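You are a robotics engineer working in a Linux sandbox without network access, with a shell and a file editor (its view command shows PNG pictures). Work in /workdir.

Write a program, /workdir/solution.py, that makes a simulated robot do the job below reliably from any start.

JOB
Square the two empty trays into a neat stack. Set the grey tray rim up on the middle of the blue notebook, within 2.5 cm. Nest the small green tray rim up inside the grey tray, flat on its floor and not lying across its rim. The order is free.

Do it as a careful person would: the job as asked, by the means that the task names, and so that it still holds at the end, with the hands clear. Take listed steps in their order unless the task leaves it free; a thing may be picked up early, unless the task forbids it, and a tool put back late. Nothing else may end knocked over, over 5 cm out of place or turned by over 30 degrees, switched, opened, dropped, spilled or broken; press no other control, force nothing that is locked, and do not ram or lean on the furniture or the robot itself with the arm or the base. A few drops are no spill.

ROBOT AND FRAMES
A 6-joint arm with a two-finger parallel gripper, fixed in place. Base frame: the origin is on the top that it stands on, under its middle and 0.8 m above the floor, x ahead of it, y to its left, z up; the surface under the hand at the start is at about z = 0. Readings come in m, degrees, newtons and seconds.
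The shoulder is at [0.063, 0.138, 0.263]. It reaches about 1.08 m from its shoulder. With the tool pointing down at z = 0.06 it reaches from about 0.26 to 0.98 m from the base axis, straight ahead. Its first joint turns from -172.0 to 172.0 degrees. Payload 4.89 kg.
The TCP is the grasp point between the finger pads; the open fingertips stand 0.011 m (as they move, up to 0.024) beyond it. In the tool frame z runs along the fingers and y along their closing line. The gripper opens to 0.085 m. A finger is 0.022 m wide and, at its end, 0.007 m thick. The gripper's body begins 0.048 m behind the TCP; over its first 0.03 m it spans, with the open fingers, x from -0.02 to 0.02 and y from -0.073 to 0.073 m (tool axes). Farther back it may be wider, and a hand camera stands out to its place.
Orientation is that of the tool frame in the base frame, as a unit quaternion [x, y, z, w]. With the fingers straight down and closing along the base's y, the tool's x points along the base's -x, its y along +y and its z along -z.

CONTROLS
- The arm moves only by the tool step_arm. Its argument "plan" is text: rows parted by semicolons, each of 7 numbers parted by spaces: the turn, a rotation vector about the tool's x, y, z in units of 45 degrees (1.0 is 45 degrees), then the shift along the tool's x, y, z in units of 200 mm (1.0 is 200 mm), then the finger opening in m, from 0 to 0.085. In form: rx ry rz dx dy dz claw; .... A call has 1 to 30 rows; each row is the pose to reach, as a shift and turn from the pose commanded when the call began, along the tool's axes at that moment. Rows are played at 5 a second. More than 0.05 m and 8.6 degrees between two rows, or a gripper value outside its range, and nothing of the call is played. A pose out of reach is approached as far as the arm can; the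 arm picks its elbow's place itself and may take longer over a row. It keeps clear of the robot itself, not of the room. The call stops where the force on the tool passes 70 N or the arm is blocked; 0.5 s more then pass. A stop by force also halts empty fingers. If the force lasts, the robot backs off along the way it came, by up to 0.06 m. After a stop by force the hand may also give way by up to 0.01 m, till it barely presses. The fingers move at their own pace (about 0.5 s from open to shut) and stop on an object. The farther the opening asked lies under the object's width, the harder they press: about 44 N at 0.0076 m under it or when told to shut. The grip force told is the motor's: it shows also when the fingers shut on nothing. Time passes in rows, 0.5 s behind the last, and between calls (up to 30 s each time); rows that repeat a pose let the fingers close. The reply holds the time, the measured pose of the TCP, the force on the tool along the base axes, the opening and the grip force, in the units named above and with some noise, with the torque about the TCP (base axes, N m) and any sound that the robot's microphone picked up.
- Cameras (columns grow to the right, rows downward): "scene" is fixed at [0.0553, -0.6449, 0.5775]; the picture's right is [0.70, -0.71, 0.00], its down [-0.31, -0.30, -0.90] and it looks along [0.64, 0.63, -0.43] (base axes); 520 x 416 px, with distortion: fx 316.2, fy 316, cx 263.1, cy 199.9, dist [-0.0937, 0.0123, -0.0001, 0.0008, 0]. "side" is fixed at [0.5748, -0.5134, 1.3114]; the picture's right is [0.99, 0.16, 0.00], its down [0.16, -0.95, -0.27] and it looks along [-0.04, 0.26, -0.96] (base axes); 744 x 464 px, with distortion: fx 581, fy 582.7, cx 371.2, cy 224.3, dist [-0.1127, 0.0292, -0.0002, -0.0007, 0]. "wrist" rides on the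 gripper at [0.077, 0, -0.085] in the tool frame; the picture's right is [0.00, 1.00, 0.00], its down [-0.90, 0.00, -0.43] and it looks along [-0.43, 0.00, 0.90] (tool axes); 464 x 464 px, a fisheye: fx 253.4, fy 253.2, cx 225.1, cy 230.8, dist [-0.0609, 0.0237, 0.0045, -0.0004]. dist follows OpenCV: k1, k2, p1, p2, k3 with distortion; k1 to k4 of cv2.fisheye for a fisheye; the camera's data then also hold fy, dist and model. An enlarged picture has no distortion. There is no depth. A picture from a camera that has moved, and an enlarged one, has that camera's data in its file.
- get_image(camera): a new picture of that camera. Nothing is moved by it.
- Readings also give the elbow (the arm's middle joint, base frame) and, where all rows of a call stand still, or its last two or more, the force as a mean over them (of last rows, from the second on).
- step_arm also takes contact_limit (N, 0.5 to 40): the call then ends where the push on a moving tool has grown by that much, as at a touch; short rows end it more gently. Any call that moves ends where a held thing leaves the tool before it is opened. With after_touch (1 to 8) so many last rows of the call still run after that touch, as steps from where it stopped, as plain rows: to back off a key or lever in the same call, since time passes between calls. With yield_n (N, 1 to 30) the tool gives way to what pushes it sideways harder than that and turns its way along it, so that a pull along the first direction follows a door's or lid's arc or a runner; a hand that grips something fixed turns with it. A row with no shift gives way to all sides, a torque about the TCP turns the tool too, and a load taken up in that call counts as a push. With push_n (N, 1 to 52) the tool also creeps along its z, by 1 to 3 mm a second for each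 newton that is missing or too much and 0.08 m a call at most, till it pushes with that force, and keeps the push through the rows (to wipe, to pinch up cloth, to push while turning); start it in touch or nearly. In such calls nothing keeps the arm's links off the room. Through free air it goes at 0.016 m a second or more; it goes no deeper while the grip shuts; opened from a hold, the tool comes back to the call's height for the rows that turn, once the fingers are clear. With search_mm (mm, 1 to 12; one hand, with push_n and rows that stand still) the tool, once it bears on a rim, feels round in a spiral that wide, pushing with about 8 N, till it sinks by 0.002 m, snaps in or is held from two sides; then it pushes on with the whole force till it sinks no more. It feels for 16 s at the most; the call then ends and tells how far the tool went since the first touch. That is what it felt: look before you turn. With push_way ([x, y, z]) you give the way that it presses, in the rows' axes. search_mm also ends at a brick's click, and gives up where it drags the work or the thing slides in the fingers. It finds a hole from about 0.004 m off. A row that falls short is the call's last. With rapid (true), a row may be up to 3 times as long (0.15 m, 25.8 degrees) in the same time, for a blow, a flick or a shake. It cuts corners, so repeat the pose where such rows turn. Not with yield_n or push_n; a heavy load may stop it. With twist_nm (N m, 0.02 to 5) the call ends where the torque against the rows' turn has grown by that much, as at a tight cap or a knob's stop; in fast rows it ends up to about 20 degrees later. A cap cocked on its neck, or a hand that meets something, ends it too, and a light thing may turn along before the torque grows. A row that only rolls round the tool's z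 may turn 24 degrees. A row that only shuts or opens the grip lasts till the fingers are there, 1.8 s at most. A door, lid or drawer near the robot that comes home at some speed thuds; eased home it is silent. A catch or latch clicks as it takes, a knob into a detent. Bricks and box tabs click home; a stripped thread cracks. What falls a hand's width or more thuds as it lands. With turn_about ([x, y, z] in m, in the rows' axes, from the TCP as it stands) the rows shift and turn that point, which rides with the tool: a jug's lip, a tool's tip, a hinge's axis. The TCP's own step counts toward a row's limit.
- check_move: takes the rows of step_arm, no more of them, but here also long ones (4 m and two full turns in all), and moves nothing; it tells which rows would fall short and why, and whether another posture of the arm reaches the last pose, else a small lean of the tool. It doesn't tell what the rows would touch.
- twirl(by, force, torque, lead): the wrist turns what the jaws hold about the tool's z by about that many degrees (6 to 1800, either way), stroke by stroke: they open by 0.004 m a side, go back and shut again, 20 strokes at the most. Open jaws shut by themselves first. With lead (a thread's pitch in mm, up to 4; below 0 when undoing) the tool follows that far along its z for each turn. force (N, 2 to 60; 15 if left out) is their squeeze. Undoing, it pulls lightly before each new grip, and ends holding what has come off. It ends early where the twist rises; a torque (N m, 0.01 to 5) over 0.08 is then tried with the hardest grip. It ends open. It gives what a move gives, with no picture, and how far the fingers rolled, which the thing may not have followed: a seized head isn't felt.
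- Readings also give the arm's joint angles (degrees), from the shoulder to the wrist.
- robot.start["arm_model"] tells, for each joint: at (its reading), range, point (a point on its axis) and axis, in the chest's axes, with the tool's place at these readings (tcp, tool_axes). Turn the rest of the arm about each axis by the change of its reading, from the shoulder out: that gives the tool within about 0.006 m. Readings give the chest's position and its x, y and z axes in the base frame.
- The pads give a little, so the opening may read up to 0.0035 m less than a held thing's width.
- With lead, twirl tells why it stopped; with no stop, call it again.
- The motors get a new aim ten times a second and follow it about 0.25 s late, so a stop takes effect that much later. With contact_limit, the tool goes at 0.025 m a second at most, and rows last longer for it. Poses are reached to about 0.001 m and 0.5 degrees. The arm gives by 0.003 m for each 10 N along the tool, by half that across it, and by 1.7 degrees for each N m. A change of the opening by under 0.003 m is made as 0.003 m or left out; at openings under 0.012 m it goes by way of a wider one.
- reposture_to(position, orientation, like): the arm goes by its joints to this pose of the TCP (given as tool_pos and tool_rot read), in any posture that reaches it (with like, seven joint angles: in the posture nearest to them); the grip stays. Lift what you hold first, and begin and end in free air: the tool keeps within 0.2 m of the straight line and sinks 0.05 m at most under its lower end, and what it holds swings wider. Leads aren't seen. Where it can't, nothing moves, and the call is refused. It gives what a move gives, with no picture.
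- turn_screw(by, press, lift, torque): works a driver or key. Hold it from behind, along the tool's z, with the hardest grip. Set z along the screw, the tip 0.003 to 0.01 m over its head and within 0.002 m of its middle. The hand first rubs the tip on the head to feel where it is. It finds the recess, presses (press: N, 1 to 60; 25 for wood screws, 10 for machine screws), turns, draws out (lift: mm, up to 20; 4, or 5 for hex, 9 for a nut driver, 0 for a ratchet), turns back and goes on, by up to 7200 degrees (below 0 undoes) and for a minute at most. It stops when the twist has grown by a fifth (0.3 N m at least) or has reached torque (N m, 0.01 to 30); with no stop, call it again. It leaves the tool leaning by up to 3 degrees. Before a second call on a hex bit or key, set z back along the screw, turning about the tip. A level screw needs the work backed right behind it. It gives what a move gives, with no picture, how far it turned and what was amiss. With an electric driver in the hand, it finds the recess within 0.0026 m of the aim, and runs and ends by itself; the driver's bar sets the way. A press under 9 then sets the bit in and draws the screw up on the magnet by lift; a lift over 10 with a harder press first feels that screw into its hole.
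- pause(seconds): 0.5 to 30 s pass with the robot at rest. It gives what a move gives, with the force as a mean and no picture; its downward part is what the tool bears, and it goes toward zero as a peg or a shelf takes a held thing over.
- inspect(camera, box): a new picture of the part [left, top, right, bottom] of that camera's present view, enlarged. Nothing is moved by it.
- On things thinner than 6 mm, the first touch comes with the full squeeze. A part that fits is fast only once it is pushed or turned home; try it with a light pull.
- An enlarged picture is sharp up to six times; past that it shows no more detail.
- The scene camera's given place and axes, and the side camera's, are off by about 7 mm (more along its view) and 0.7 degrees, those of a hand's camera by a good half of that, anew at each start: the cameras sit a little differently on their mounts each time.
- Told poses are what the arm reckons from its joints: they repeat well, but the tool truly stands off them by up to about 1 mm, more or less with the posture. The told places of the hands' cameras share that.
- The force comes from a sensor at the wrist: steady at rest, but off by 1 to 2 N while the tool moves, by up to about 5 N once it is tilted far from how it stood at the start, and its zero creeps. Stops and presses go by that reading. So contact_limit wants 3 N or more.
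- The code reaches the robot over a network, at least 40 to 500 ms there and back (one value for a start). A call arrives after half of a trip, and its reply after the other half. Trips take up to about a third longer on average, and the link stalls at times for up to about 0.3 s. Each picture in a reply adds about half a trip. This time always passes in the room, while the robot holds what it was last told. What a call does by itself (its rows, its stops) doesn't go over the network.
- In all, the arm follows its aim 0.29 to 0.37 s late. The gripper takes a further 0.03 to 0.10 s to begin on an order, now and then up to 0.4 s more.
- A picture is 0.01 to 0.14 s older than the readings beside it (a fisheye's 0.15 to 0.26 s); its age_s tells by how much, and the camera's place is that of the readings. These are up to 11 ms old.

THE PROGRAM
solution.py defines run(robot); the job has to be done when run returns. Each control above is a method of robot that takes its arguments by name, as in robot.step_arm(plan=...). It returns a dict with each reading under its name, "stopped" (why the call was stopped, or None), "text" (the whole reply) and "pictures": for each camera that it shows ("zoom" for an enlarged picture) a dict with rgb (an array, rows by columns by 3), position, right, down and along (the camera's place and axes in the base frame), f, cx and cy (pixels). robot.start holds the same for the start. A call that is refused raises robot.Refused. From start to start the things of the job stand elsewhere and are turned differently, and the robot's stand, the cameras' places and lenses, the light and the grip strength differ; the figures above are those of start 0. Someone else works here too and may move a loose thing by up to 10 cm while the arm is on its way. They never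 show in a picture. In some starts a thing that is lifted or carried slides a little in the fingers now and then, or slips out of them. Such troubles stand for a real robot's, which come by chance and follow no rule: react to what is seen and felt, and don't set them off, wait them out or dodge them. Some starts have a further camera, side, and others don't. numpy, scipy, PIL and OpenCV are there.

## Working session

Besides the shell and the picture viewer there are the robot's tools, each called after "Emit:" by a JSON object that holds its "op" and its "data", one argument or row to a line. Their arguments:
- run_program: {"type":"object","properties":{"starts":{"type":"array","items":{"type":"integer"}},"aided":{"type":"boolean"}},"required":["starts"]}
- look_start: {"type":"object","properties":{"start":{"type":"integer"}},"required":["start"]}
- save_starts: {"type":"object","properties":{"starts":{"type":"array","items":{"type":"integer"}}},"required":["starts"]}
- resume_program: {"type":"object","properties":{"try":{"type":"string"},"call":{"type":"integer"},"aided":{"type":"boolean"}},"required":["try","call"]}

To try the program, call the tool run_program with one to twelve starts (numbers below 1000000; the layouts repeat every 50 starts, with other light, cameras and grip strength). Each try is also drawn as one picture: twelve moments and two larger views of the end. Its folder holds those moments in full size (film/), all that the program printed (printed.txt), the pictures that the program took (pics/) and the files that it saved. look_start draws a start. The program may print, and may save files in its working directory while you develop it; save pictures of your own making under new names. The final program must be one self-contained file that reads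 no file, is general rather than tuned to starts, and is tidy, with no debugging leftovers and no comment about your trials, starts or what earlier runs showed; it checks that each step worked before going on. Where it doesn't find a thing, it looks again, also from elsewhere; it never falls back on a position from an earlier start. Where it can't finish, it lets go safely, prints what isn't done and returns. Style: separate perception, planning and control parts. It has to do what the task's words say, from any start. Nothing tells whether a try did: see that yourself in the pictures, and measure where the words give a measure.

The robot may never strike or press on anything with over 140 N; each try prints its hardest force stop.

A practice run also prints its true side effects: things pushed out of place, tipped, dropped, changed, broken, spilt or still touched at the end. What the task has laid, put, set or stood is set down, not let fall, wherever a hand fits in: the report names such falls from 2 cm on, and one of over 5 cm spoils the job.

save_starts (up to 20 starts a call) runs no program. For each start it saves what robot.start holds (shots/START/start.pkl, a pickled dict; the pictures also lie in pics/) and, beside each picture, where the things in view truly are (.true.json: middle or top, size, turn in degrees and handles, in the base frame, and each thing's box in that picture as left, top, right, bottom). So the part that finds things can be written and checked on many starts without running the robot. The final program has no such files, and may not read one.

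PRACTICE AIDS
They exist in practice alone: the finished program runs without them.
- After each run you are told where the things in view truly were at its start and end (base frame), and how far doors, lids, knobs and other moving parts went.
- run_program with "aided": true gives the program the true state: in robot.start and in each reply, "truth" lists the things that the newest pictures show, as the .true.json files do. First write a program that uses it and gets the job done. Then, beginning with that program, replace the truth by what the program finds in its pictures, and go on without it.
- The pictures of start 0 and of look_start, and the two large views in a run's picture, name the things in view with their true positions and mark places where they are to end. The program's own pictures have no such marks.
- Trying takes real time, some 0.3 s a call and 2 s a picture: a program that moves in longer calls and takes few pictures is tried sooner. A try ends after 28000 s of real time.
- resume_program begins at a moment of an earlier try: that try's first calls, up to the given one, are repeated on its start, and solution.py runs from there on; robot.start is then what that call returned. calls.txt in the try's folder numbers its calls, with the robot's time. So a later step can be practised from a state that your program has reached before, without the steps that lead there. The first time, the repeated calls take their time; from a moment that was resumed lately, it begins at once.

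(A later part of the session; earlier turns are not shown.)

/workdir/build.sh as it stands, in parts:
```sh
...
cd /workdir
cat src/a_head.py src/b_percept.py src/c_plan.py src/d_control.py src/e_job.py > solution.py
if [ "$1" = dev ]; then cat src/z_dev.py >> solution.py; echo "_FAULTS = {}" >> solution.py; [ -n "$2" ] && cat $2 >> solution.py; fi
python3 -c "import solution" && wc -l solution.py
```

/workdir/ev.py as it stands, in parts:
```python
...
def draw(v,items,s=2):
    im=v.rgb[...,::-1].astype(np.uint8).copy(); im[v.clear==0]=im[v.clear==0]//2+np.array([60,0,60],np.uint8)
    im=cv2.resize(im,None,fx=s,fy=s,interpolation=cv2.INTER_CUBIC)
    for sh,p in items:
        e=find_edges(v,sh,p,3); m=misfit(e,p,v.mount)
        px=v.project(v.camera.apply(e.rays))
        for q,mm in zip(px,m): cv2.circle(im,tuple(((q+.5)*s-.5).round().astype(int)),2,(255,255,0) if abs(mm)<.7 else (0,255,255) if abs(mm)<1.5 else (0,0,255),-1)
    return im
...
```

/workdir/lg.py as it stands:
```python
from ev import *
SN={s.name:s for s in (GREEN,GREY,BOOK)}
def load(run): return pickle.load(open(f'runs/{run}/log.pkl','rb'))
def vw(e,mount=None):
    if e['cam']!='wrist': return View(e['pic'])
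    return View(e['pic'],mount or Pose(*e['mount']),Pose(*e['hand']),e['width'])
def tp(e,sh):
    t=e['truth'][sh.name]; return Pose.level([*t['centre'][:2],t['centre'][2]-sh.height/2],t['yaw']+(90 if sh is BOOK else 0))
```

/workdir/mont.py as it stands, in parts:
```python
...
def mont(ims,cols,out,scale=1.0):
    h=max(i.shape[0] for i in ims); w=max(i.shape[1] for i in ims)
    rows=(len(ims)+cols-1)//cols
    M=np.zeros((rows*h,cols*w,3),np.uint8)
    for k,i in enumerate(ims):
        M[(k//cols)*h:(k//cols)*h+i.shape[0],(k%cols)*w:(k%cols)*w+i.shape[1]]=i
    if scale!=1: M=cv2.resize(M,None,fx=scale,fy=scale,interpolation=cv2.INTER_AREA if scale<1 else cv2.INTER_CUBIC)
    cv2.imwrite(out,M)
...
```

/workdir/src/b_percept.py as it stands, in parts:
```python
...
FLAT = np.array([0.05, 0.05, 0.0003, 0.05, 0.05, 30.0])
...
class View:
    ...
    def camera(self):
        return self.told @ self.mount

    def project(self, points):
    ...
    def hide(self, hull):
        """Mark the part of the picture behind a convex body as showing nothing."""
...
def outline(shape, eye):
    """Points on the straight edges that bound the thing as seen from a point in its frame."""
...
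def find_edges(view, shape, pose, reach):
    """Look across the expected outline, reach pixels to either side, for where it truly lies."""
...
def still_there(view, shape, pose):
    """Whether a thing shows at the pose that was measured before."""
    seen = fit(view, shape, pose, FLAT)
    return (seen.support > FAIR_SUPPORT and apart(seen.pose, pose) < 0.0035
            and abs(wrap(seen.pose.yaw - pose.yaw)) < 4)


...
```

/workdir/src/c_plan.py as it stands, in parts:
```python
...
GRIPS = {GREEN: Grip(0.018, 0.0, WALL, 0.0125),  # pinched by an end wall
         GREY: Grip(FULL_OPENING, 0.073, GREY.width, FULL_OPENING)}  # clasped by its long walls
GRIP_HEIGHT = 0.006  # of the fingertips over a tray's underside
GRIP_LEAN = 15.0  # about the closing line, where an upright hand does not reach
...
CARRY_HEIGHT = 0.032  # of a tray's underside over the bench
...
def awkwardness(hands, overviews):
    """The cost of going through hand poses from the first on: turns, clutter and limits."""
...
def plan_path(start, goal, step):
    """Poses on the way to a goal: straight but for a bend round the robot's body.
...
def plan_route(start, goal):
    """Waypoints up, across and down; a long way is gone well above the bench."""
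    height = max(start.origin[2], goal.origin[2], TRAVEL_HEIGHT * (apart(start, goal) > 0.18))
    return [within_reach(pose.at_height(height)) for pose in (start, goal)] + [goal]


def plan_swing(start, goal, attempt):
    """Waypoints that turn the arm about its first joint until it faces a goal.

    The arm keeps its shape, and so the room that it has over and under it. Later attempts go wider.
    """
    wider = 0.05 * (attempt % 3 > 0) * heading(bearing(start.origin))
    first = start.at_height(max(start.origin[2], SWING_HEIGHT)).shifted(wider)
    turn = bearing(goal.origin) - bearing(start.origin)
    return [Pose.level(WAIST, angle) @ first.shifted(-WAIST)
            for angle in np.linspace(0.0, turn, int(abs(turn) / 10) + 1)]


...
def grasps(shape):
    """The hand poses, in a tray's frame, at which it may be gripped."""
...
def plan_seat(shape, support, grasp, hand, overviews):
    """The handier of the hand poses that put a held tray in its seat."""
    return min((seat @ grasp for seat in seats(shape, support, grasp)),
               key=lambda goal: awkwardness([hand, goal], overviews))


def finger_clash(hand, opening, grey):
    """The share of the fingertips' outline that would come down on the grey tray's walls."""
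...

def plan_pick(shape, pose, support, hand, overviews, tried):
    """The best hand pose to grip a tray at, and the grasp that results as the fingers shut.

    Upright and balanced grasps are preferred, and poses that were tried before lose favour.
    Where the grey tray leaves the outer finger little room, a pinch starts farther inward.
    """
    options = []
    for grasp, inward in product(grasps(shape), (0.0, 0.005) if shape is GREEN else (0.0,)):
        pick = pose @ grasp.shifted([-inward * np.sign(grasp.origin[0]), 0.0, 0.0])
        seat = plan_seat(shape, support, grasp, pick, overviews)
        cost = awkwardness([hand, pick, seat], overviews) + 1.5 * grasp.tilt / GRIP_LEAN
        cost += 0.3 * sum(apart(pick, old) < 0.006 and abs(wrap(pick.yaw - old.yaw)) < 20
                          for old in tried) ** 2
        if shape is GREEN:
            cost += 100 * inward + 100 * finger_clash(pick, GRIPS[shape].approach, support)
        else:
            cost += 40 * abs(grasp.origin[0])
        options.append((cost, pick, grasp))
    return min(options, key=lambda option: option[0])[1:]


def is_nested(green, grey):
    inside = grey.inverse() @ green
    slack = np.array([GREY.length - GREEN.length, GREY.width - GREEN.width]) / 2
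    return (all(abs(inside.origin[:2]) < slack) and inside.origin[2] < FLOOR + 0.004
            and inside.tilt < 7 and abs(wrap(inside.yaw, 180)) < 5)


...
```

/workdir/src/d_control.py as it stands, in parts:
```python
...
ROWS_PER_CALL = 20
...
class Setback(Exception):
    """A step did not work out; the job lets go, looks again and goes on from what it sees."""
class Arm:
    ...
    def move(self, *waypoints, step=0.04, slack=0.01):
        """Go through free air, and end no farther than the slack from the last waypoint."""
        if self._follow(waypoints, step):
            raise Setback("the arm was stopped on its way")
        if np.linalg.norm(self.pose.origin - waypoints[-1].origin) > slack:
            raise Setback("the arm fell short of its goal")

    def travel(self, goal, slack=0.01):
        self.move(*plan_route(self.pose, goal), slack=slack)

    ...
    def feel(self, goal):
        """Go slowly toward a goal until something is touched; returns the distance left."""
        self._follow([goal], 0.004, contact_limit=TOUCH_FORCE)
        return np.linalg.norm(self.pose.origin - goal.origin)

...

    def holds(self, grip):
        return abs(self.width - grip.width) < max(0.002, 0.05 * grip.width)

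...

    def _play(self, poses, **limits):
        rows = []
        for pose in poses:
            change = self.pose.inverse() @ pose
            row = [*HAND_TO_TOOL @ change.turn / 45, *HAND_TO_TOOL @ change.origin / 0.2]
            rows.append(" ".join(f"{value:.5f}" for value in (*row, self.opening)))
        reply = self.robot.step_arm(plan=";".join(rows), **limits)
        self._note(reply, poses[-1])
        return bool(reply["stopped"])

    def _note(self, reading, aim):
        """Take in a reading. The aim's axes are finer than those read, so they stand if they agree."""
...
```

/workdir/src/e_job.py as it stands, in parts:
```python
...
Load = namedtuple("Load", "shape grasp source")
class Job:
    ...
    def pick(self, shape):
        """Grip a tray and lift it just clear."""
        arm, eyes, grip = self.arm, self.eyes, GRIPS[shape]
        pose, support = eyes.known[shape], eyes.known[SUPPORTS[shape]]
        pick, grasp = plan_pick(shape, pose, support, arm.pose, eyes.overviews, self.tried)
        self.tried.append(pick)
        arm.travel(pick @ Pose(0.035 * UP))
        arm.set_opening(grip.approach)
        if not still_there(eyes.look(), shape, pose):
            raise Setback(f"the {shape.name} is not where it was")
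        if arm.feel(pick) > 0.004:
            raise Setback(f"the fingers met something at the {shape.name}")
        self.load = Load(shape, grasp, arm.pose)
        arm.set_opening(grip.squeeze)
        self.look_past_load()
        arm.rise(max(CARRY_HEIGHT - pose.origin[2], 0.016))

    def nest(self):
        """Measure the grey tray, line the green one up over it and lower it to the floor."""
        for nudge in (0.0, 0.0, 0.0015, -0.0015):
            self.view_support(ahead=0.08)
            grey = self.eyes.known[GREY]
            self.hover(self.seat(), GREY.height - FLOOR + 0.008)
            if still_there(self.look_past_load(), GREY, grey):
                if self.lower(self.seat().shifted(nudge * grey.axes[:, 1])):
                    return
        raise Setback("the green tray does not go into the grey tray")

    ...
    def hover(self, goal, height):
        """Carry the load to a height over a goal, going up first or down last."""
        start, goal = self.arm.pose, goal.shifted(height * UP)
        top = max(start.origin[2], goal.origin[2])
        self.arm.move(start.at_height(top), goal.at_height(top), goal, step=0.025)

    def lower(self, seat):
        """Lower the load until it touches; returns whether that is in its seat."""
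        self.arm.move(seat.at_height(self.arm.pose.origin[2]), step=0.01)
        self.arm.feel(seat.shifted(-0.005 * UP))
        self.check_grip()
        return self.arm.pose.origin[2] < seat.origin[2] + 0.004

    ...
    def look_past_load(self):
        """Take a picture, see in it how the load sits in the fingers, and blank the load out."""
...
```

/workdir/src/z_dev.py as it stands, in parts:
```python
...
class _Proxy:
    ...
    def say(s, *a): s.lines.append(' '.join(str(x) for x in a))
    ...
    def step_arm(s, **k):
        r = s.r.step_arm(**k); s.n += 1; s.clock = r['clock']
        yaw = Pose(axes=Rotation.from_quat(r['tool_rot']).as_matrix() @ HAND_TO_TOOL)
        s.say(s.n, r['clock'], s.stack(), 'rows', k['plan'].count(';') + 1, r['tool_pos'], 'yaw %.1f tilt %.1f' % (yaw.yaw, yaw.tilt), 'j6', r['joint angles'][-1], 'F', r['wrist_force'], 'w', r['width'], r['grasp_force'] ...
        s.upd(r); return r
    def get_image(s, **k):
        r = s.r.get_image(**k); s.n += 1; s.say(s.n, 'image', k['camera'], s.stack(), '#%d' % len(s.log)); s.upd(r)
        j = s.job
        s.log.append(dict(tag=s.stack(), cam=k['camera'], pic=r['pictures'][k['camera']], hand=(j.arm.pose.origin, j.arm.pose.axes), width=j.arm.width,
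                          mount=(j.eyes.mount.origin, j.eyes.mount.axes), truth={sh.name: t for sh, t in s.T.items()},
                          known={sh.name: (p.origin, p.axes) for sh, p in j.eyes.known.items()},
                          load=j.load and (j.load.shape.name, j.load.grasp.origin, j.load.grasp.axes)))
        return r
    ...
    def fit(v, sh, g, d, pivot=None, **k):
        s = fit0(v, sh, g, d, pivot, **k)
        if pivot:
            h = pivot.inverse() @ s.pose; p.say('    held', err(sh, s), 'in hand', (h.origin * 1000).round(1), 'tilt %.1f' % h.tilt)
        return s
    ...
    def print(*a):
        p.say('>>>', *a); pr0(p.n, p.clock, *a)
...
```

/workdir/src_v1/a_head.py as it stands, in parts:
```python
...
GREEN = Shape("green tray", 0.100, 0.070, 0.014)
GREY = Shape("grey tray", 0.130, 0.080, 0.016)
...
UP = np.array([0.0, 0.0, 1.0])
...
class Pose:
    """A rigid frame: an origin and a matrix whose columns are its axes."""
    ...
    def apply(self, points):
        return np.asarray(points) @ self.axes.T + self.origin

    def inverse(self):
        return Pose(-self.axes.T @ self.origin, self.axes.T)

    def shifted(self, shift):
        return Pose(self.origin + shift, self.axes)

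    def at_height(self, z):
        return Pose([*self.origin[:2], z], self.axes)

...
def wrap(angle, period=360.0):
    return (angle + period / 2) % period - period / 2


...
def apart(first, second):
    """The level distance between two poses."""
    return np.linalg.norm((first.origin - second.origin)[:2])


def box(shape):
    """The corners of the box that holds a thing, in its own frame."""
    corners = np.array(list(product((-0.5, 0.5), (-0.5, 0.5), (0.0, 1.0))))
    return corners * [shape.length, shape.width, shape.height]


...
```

```bash
cd /workdir && cat > t15.py <<'E'
from lg import *
import os
ims=[]
for run in sorted(os.listdir('runs')):
    if run<'008' or not os.path.exists(f'runs/{run}/log.pkl'): continue
    o=''
    for k,e in enumerate(load(run)):
        if e['tag'].endswith('nest/nest/look_past_load/look') or e['tag'].endswith('advance/nest/look_past_load/look'):
            v=vw(e); hand=Pose(*e['hand']); g=Pose(*e['load'][1:]); v.hide((hand@g.inverse()).apply(box(GREEN)))
            p=Pose(*e['known']['grey tray']); s=fit(v,GREY,p,FLAT); ed=find_edges(v,GREY,s.pose,3)
            o+=' [vis %d ok %d d%.1f a%.1f]'%(ed.visible,s.agreeing,apart(s.pose,p)*1000,wrap(s.pose.yaw-p.yaw))
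            if run in('016_start22','016_start25','014_start27') and k<45 and len(ims)<6 and (not ims or run!='016_start22' or k in(21,33,34,35)): ims.append(draw(v,[(GREY,s.pose)],1.2))
    print(run,o)
mont(ims,3,'view/a.png')
E
python3 t15.py
```

```text
008_start10  [vis 32 ok 30 d0.2 a-0.1]
008_start11  [vis 32 ok 32 d0.2 a-0.4]
008_start12  [vis 32 ok 32 d0.2 a-0.1]
008_start13  [vis 32 ok 30 d0.2 a0.1]
008_start6  [vis 32 ok 32 d0.7 a0.1]
008_start7  [vis 32 ok 32 d0.2 a-0.1]
008_start8  [vis 32 ok 32 d0.1 a-0.2]
008_start9  [vis 31 ok 28 d2.1 a2.2]
009_start14  [vis 32 ok 31 d0.2 a-0.2]
009_start15 
009_start16  [vis 32 ok 32 d0.4 a-0.1]
009_start17  [vis 31 ok 31 d0.1 a-0.2]
009_start18  [vis 32 ok 31 d0.6 a-0.2]
009_start19  [vis 33 ok 33 d0.6 a0.1]
009_start20 
009_start21  [vis 32 ok 27 d2.2 a2.3] [vis 32 ok 28 d0.3 a0.1]
010_start15  [vis 32 ok 32 d0.7 a-0.5]
010_start20  [vis 32 ok 28 d2.0 a2.3]
010_start22 
010_start23  [vis 33 ok 33 d0.5 a-0.2]
014_start22 
014_start23  [vis 32 ok 30 d0.8 a-0.0]
014_start24  [vis 32 ok 32 d0.6 a-0.2]
014_start27  [vis 32 ok 32 d0.6 a0.0]
016_start2 
016_start22  [vis 32 ok 27 d7.8 a0.7] [vis 31 ok 14 d8.9 a-0.9] [vis 32 ok 22 d7.6 a0.9] [vis 31 ok 17 d8.8 a-0.2] [vis 31 ok 30 d0.8 a-0.1]
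016_start25  [vis 31 ok 31 d0.8 a-0.1]
016_start26  [vis 32 ok 30 d2.2 a2.4]
```

View /workdir/view/a.png

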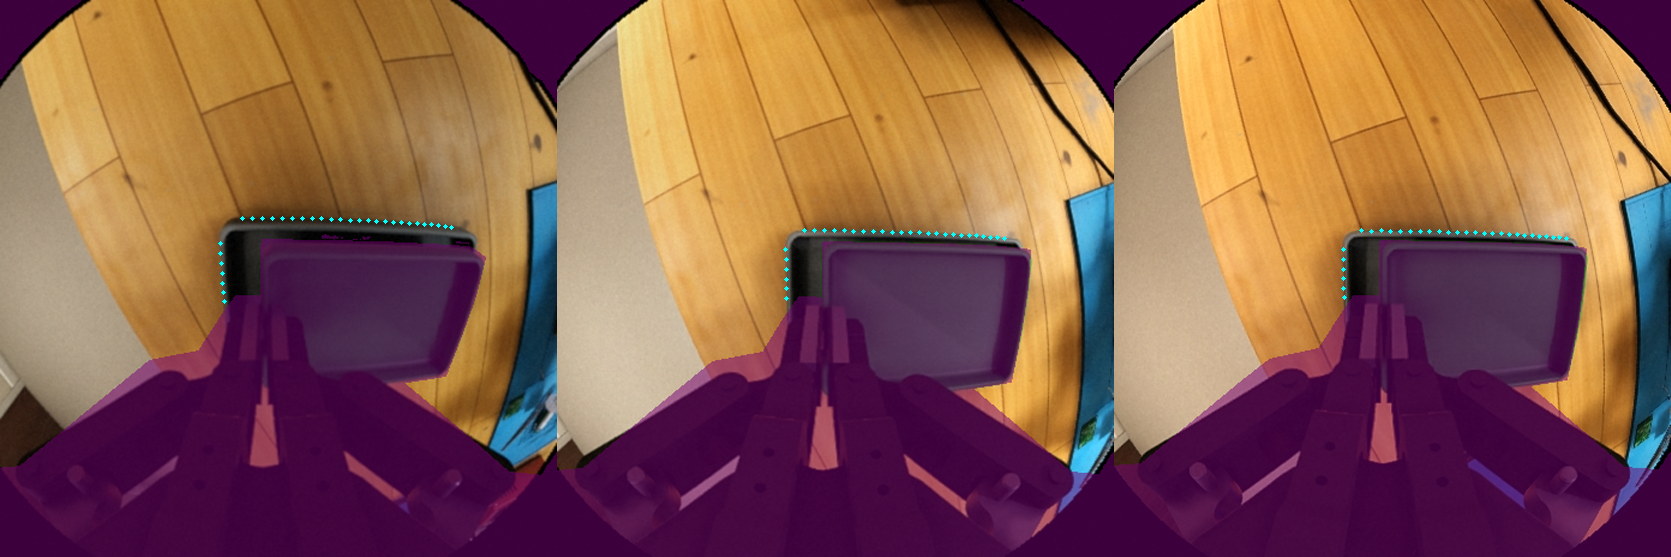

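```bash
cd /workdir && cat > t16.py <<'E'
from lg import *
import os
ims=[]
for run,idx in (('016_start22',(0,1)),('009_start21',(0,)),('016_start26',(0,))):
    L=[e for e in load(run) if e['tag'].endswith('nest/nest/look_past_load/look') or e['tag'].endswith('advance/nest/look_past_load/look')]
    for k in idx:
        e=L[k]; v=vw(e); hand=Pose(*e['hand']); g=Pose(*e['load'][1:]); v.hide((hand@g.inverse()).apply(box(GREEN)))
        p=Pose(*e['known']['grey tray']); s=fit(v,GREY,p,FLAT)
        im=draw(v,[(GREY,s.pose)],2.6)
        pts,_=outline(GREY,p.inverse().apply(v.camera.origin))
        for q in v.project(p.apply(pts)): cv2.circle(im,tuple(((q+.5)*2.6-.5).round().astype(int)),1,(0,255,0),-1)
        ims.append(im[380:900,300:1150])
mont(ims,2,'view/a.png')
E
python3 t16.py
```

```text
(no output)
```

View /workdir/view/a.png

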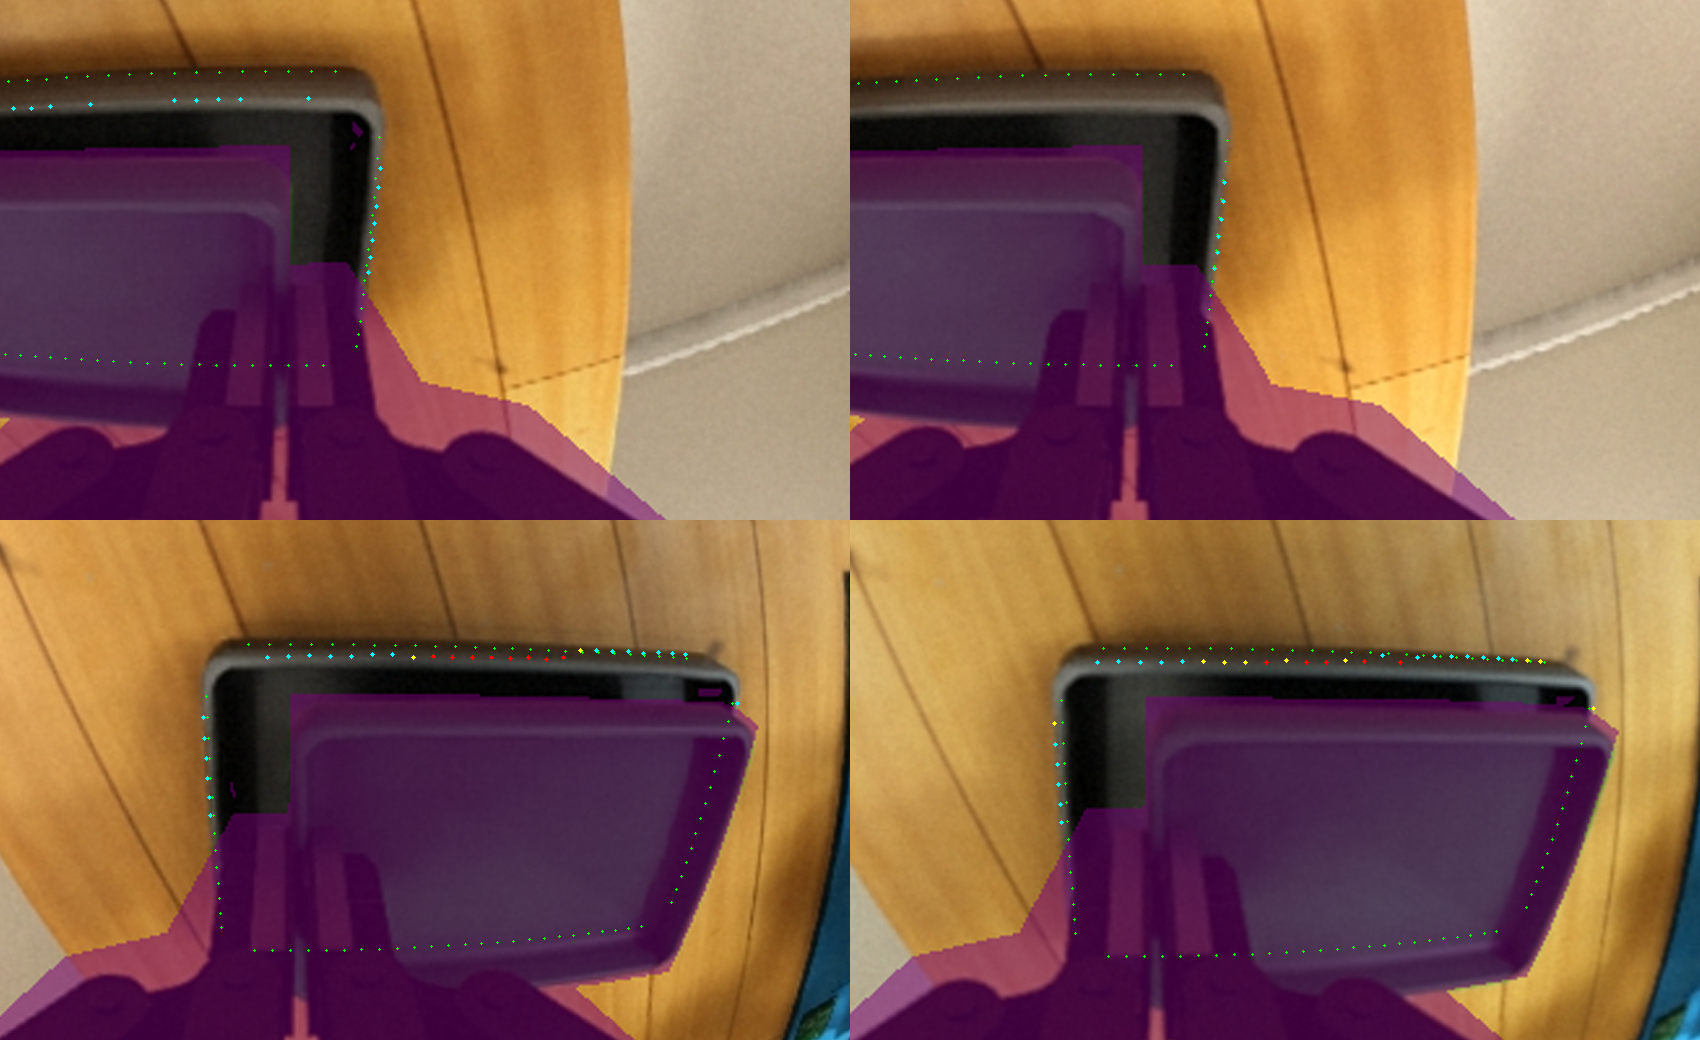

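```bash
cd /workdir && python3 - <<'E'
def sub(f,a,b):
    s=open(f).read(); assert s.count(a)==1,(f,a,s.count(a)); open(f,'w').write(s.replace(a,b))
B,C,D,J='src/b_percept.py','src/c_plan.py','src/d_control.py','src/e_job.py'
s=open(C).read(); i=s.index('def plan_pick('); j=s.index('def is_nested(')
open(C,'w').write(s[:i]+'''def plan_picks(shape, pose, support, hand, overviews, tried):
    """The ways to take a tray to its support, the best first.

    Upright and balanced grasps are preferred, and hand poses that were tried before lose favour.
    Where the grey tray leaves the outer finger little room, a pinch starts farther inward.
    """
    picks = []
    for grasp, inward in product(grasps(shape), (0.0, 0.005) if shape is GREEN else (0.0,)):
        source = pose @ grasp.shifted([-inward * np.sign(grasp.origin[0]), 0.0, 0.0])
        seat = plan_seat(shape, support, grasp, source, overviews)
        repeats = sum(apart(source, old) < 0.006 and abs(wrap(source.yaw - old.yaw)) < 20
                      for old in tried)
        cost = awkwardness([hand, source, seat], overviews)
        cost += 1.5 * grasp.tilt / GRIP_LEAN + 0.3 * repeats ** 2
        if shape is GREEN:
            cost += 100 * inward + 100 * finger_clash(source, GRIPS[shape].approach, support)
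        else:
            cost += 40 * abs(grasp.origin[0])
        picks.append(Pick(cost, grasp, source @ Pose(0.035 * UP), source, seat))
    return sorted(picks, key=lambda pick: pick.cost)


def plan_errand(hand, pick):
    """All the waypoints of a pick, from where the hand is to the seat."""
    return [*plan_route(hand, pick.approach), pick.source,
            *plan_carry(pick.source, pick.seat.shifted(CARRY_HEIGHT * UP)), pick.seat]


'''+s[j:])
sub(C,'''GRIP_HEIGHT = 0.006''','''# The hand's pose in the tray's frame, then over the tray, at the tray and with the tray seated.
Pick = namedtuple("Pick", "cost grasp approach source seat")
GRIP_HEIGHT = 0.006''')
sub(C,'''def plan_swing(''','''def plan_carry(start, goal):
    """Waypoints that take a load to a goal, going up first or down last."""
    height = max(start.origin[2], goal.origin[2])
    return [start.at_height(height), goal.at_height(height), goal]


def plan_swing(''')
sub(D,'''    def holds(self, grip):''','''    def can_follow(self, waypoints):
        """Whether the arm would reach all of the way through the waypoints."""
        legs = [plan_path(start, goal, 0.025)
                for start, goal in zip([self.pose, *waypoints], waypoints)]
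        stride = sum(map(len, legs)) // ROWS_PER_CALL + 1
        poses = [pose for leg in legs for pose in leg[(len(leg) - 1) % stride::stride]]
        return "would fall short" not in self.robot.check_move(plan=self._rows(poses))

    def holds(self, grip):''')
sub(D,'''    def _play(self, poses, **limits):
        rows = []
''','''    def _play(self, poses, **limits):
        reply = self.robot.step_arm(plan=self._rows(poses), **limits)
        self._note(reply, poses[-1])
        return bool(reply["stopped"])

    def _rows(self, poses):
        rows = []
''')
sub(D,'''        reply = self.robot.step_arm(plan=";".join(rows), **limits)
        self._note(reply, poses[-1])
        return bool(reply["stopped"])
''','''        return ";".join(rows)
''')
sub(J,'''        pick, grasp = plan_pick(shape, pose, support, arm.pose, eyes.overviews, self.tried)
        self.tried.append(pick)
        arm.travel(pick @ Pose(0.035 * UP))
''','''        picks = plan_picks(shape, pose, support, arm.pose, eyes.overviews, self.tried)
        pick = next((pick for pick in picks if arm.can_follow(plan_errand(arm.pose, pick))), picks[0])
        self.tried.append(pick.source)
        arm.travel(pick.approach)
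''')
sub(J,'''        if arm.feel(pick) > 0.004:
            raise Setback(f"the fingers met something at the {shape.name}")
        self.load = Load(shape, grasp, arm.pose)
''','''        if arm.feel(pick.source) > 0.004:
            raise Setback(f"the fingers do not come down round the {shape.name}")
        self.load = Load(shape, pick.grasp, arm.pose)
''')
sub(J,'''        for nudge in (0.0, 0.0, 0.0015, -0.0015):
''','''        for attempt, nudge in enumerate((0.0, 0.0, 0.0015, -0.0015)):
''')
sub(J,'''            if still_there(self.look_past_load(), GREY, grey):
                if self.lower(self.seat().shifted(nudge * grey.axes[:, 1])):
                    return
''','''            view = self.look_past_load()
            if attempt == 0 and not still_there(view, GREY, grey):
                continue
            if self.lower(self.seat().shifted(nudge * grey.axes[:, 1])):
                return
''')
sub(J,'''        """Carry the load to a height over a goal, going up first or down last."""
        start, goal = self.arm.pose, goal.shifted(height * UP)
        top = max(start.origin[2], goal.origin[2])
        self.arm.move(start.at_height(top), goal.at_height(top), goal, step=0.025)
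''','''        """Carry the load to a height over a goal."""
        self.arm.move(*plan_carry(self.arm.pose, goal.shifted(height * UP)), step=0.025)
''')
sub('src/z_dev.py','''    def get_image(s, **k):''','''    def check_move(s, **k):
        r = s.r.check_move(**k); s.n += 1; s.say(s.n, 'check', k['plan'].count(';') + 1, r['text'][:150]); return r
    def get_image(s, **k):''')
E
cat > f1.py <<'E'
_FAULTS = {3: [('nest','put',0.215,-0.25,10), ('stand','put',0.24,-0.235,30)],
           2: [('nest','put',0.215,-0.19,130), ('stand','put',0.24,-0.235,30)],
           6: [('nest','put',0.255,-0.125,10)],
           }
E
./build.sh dev f1.py
```

```text
1149 solution.py
```

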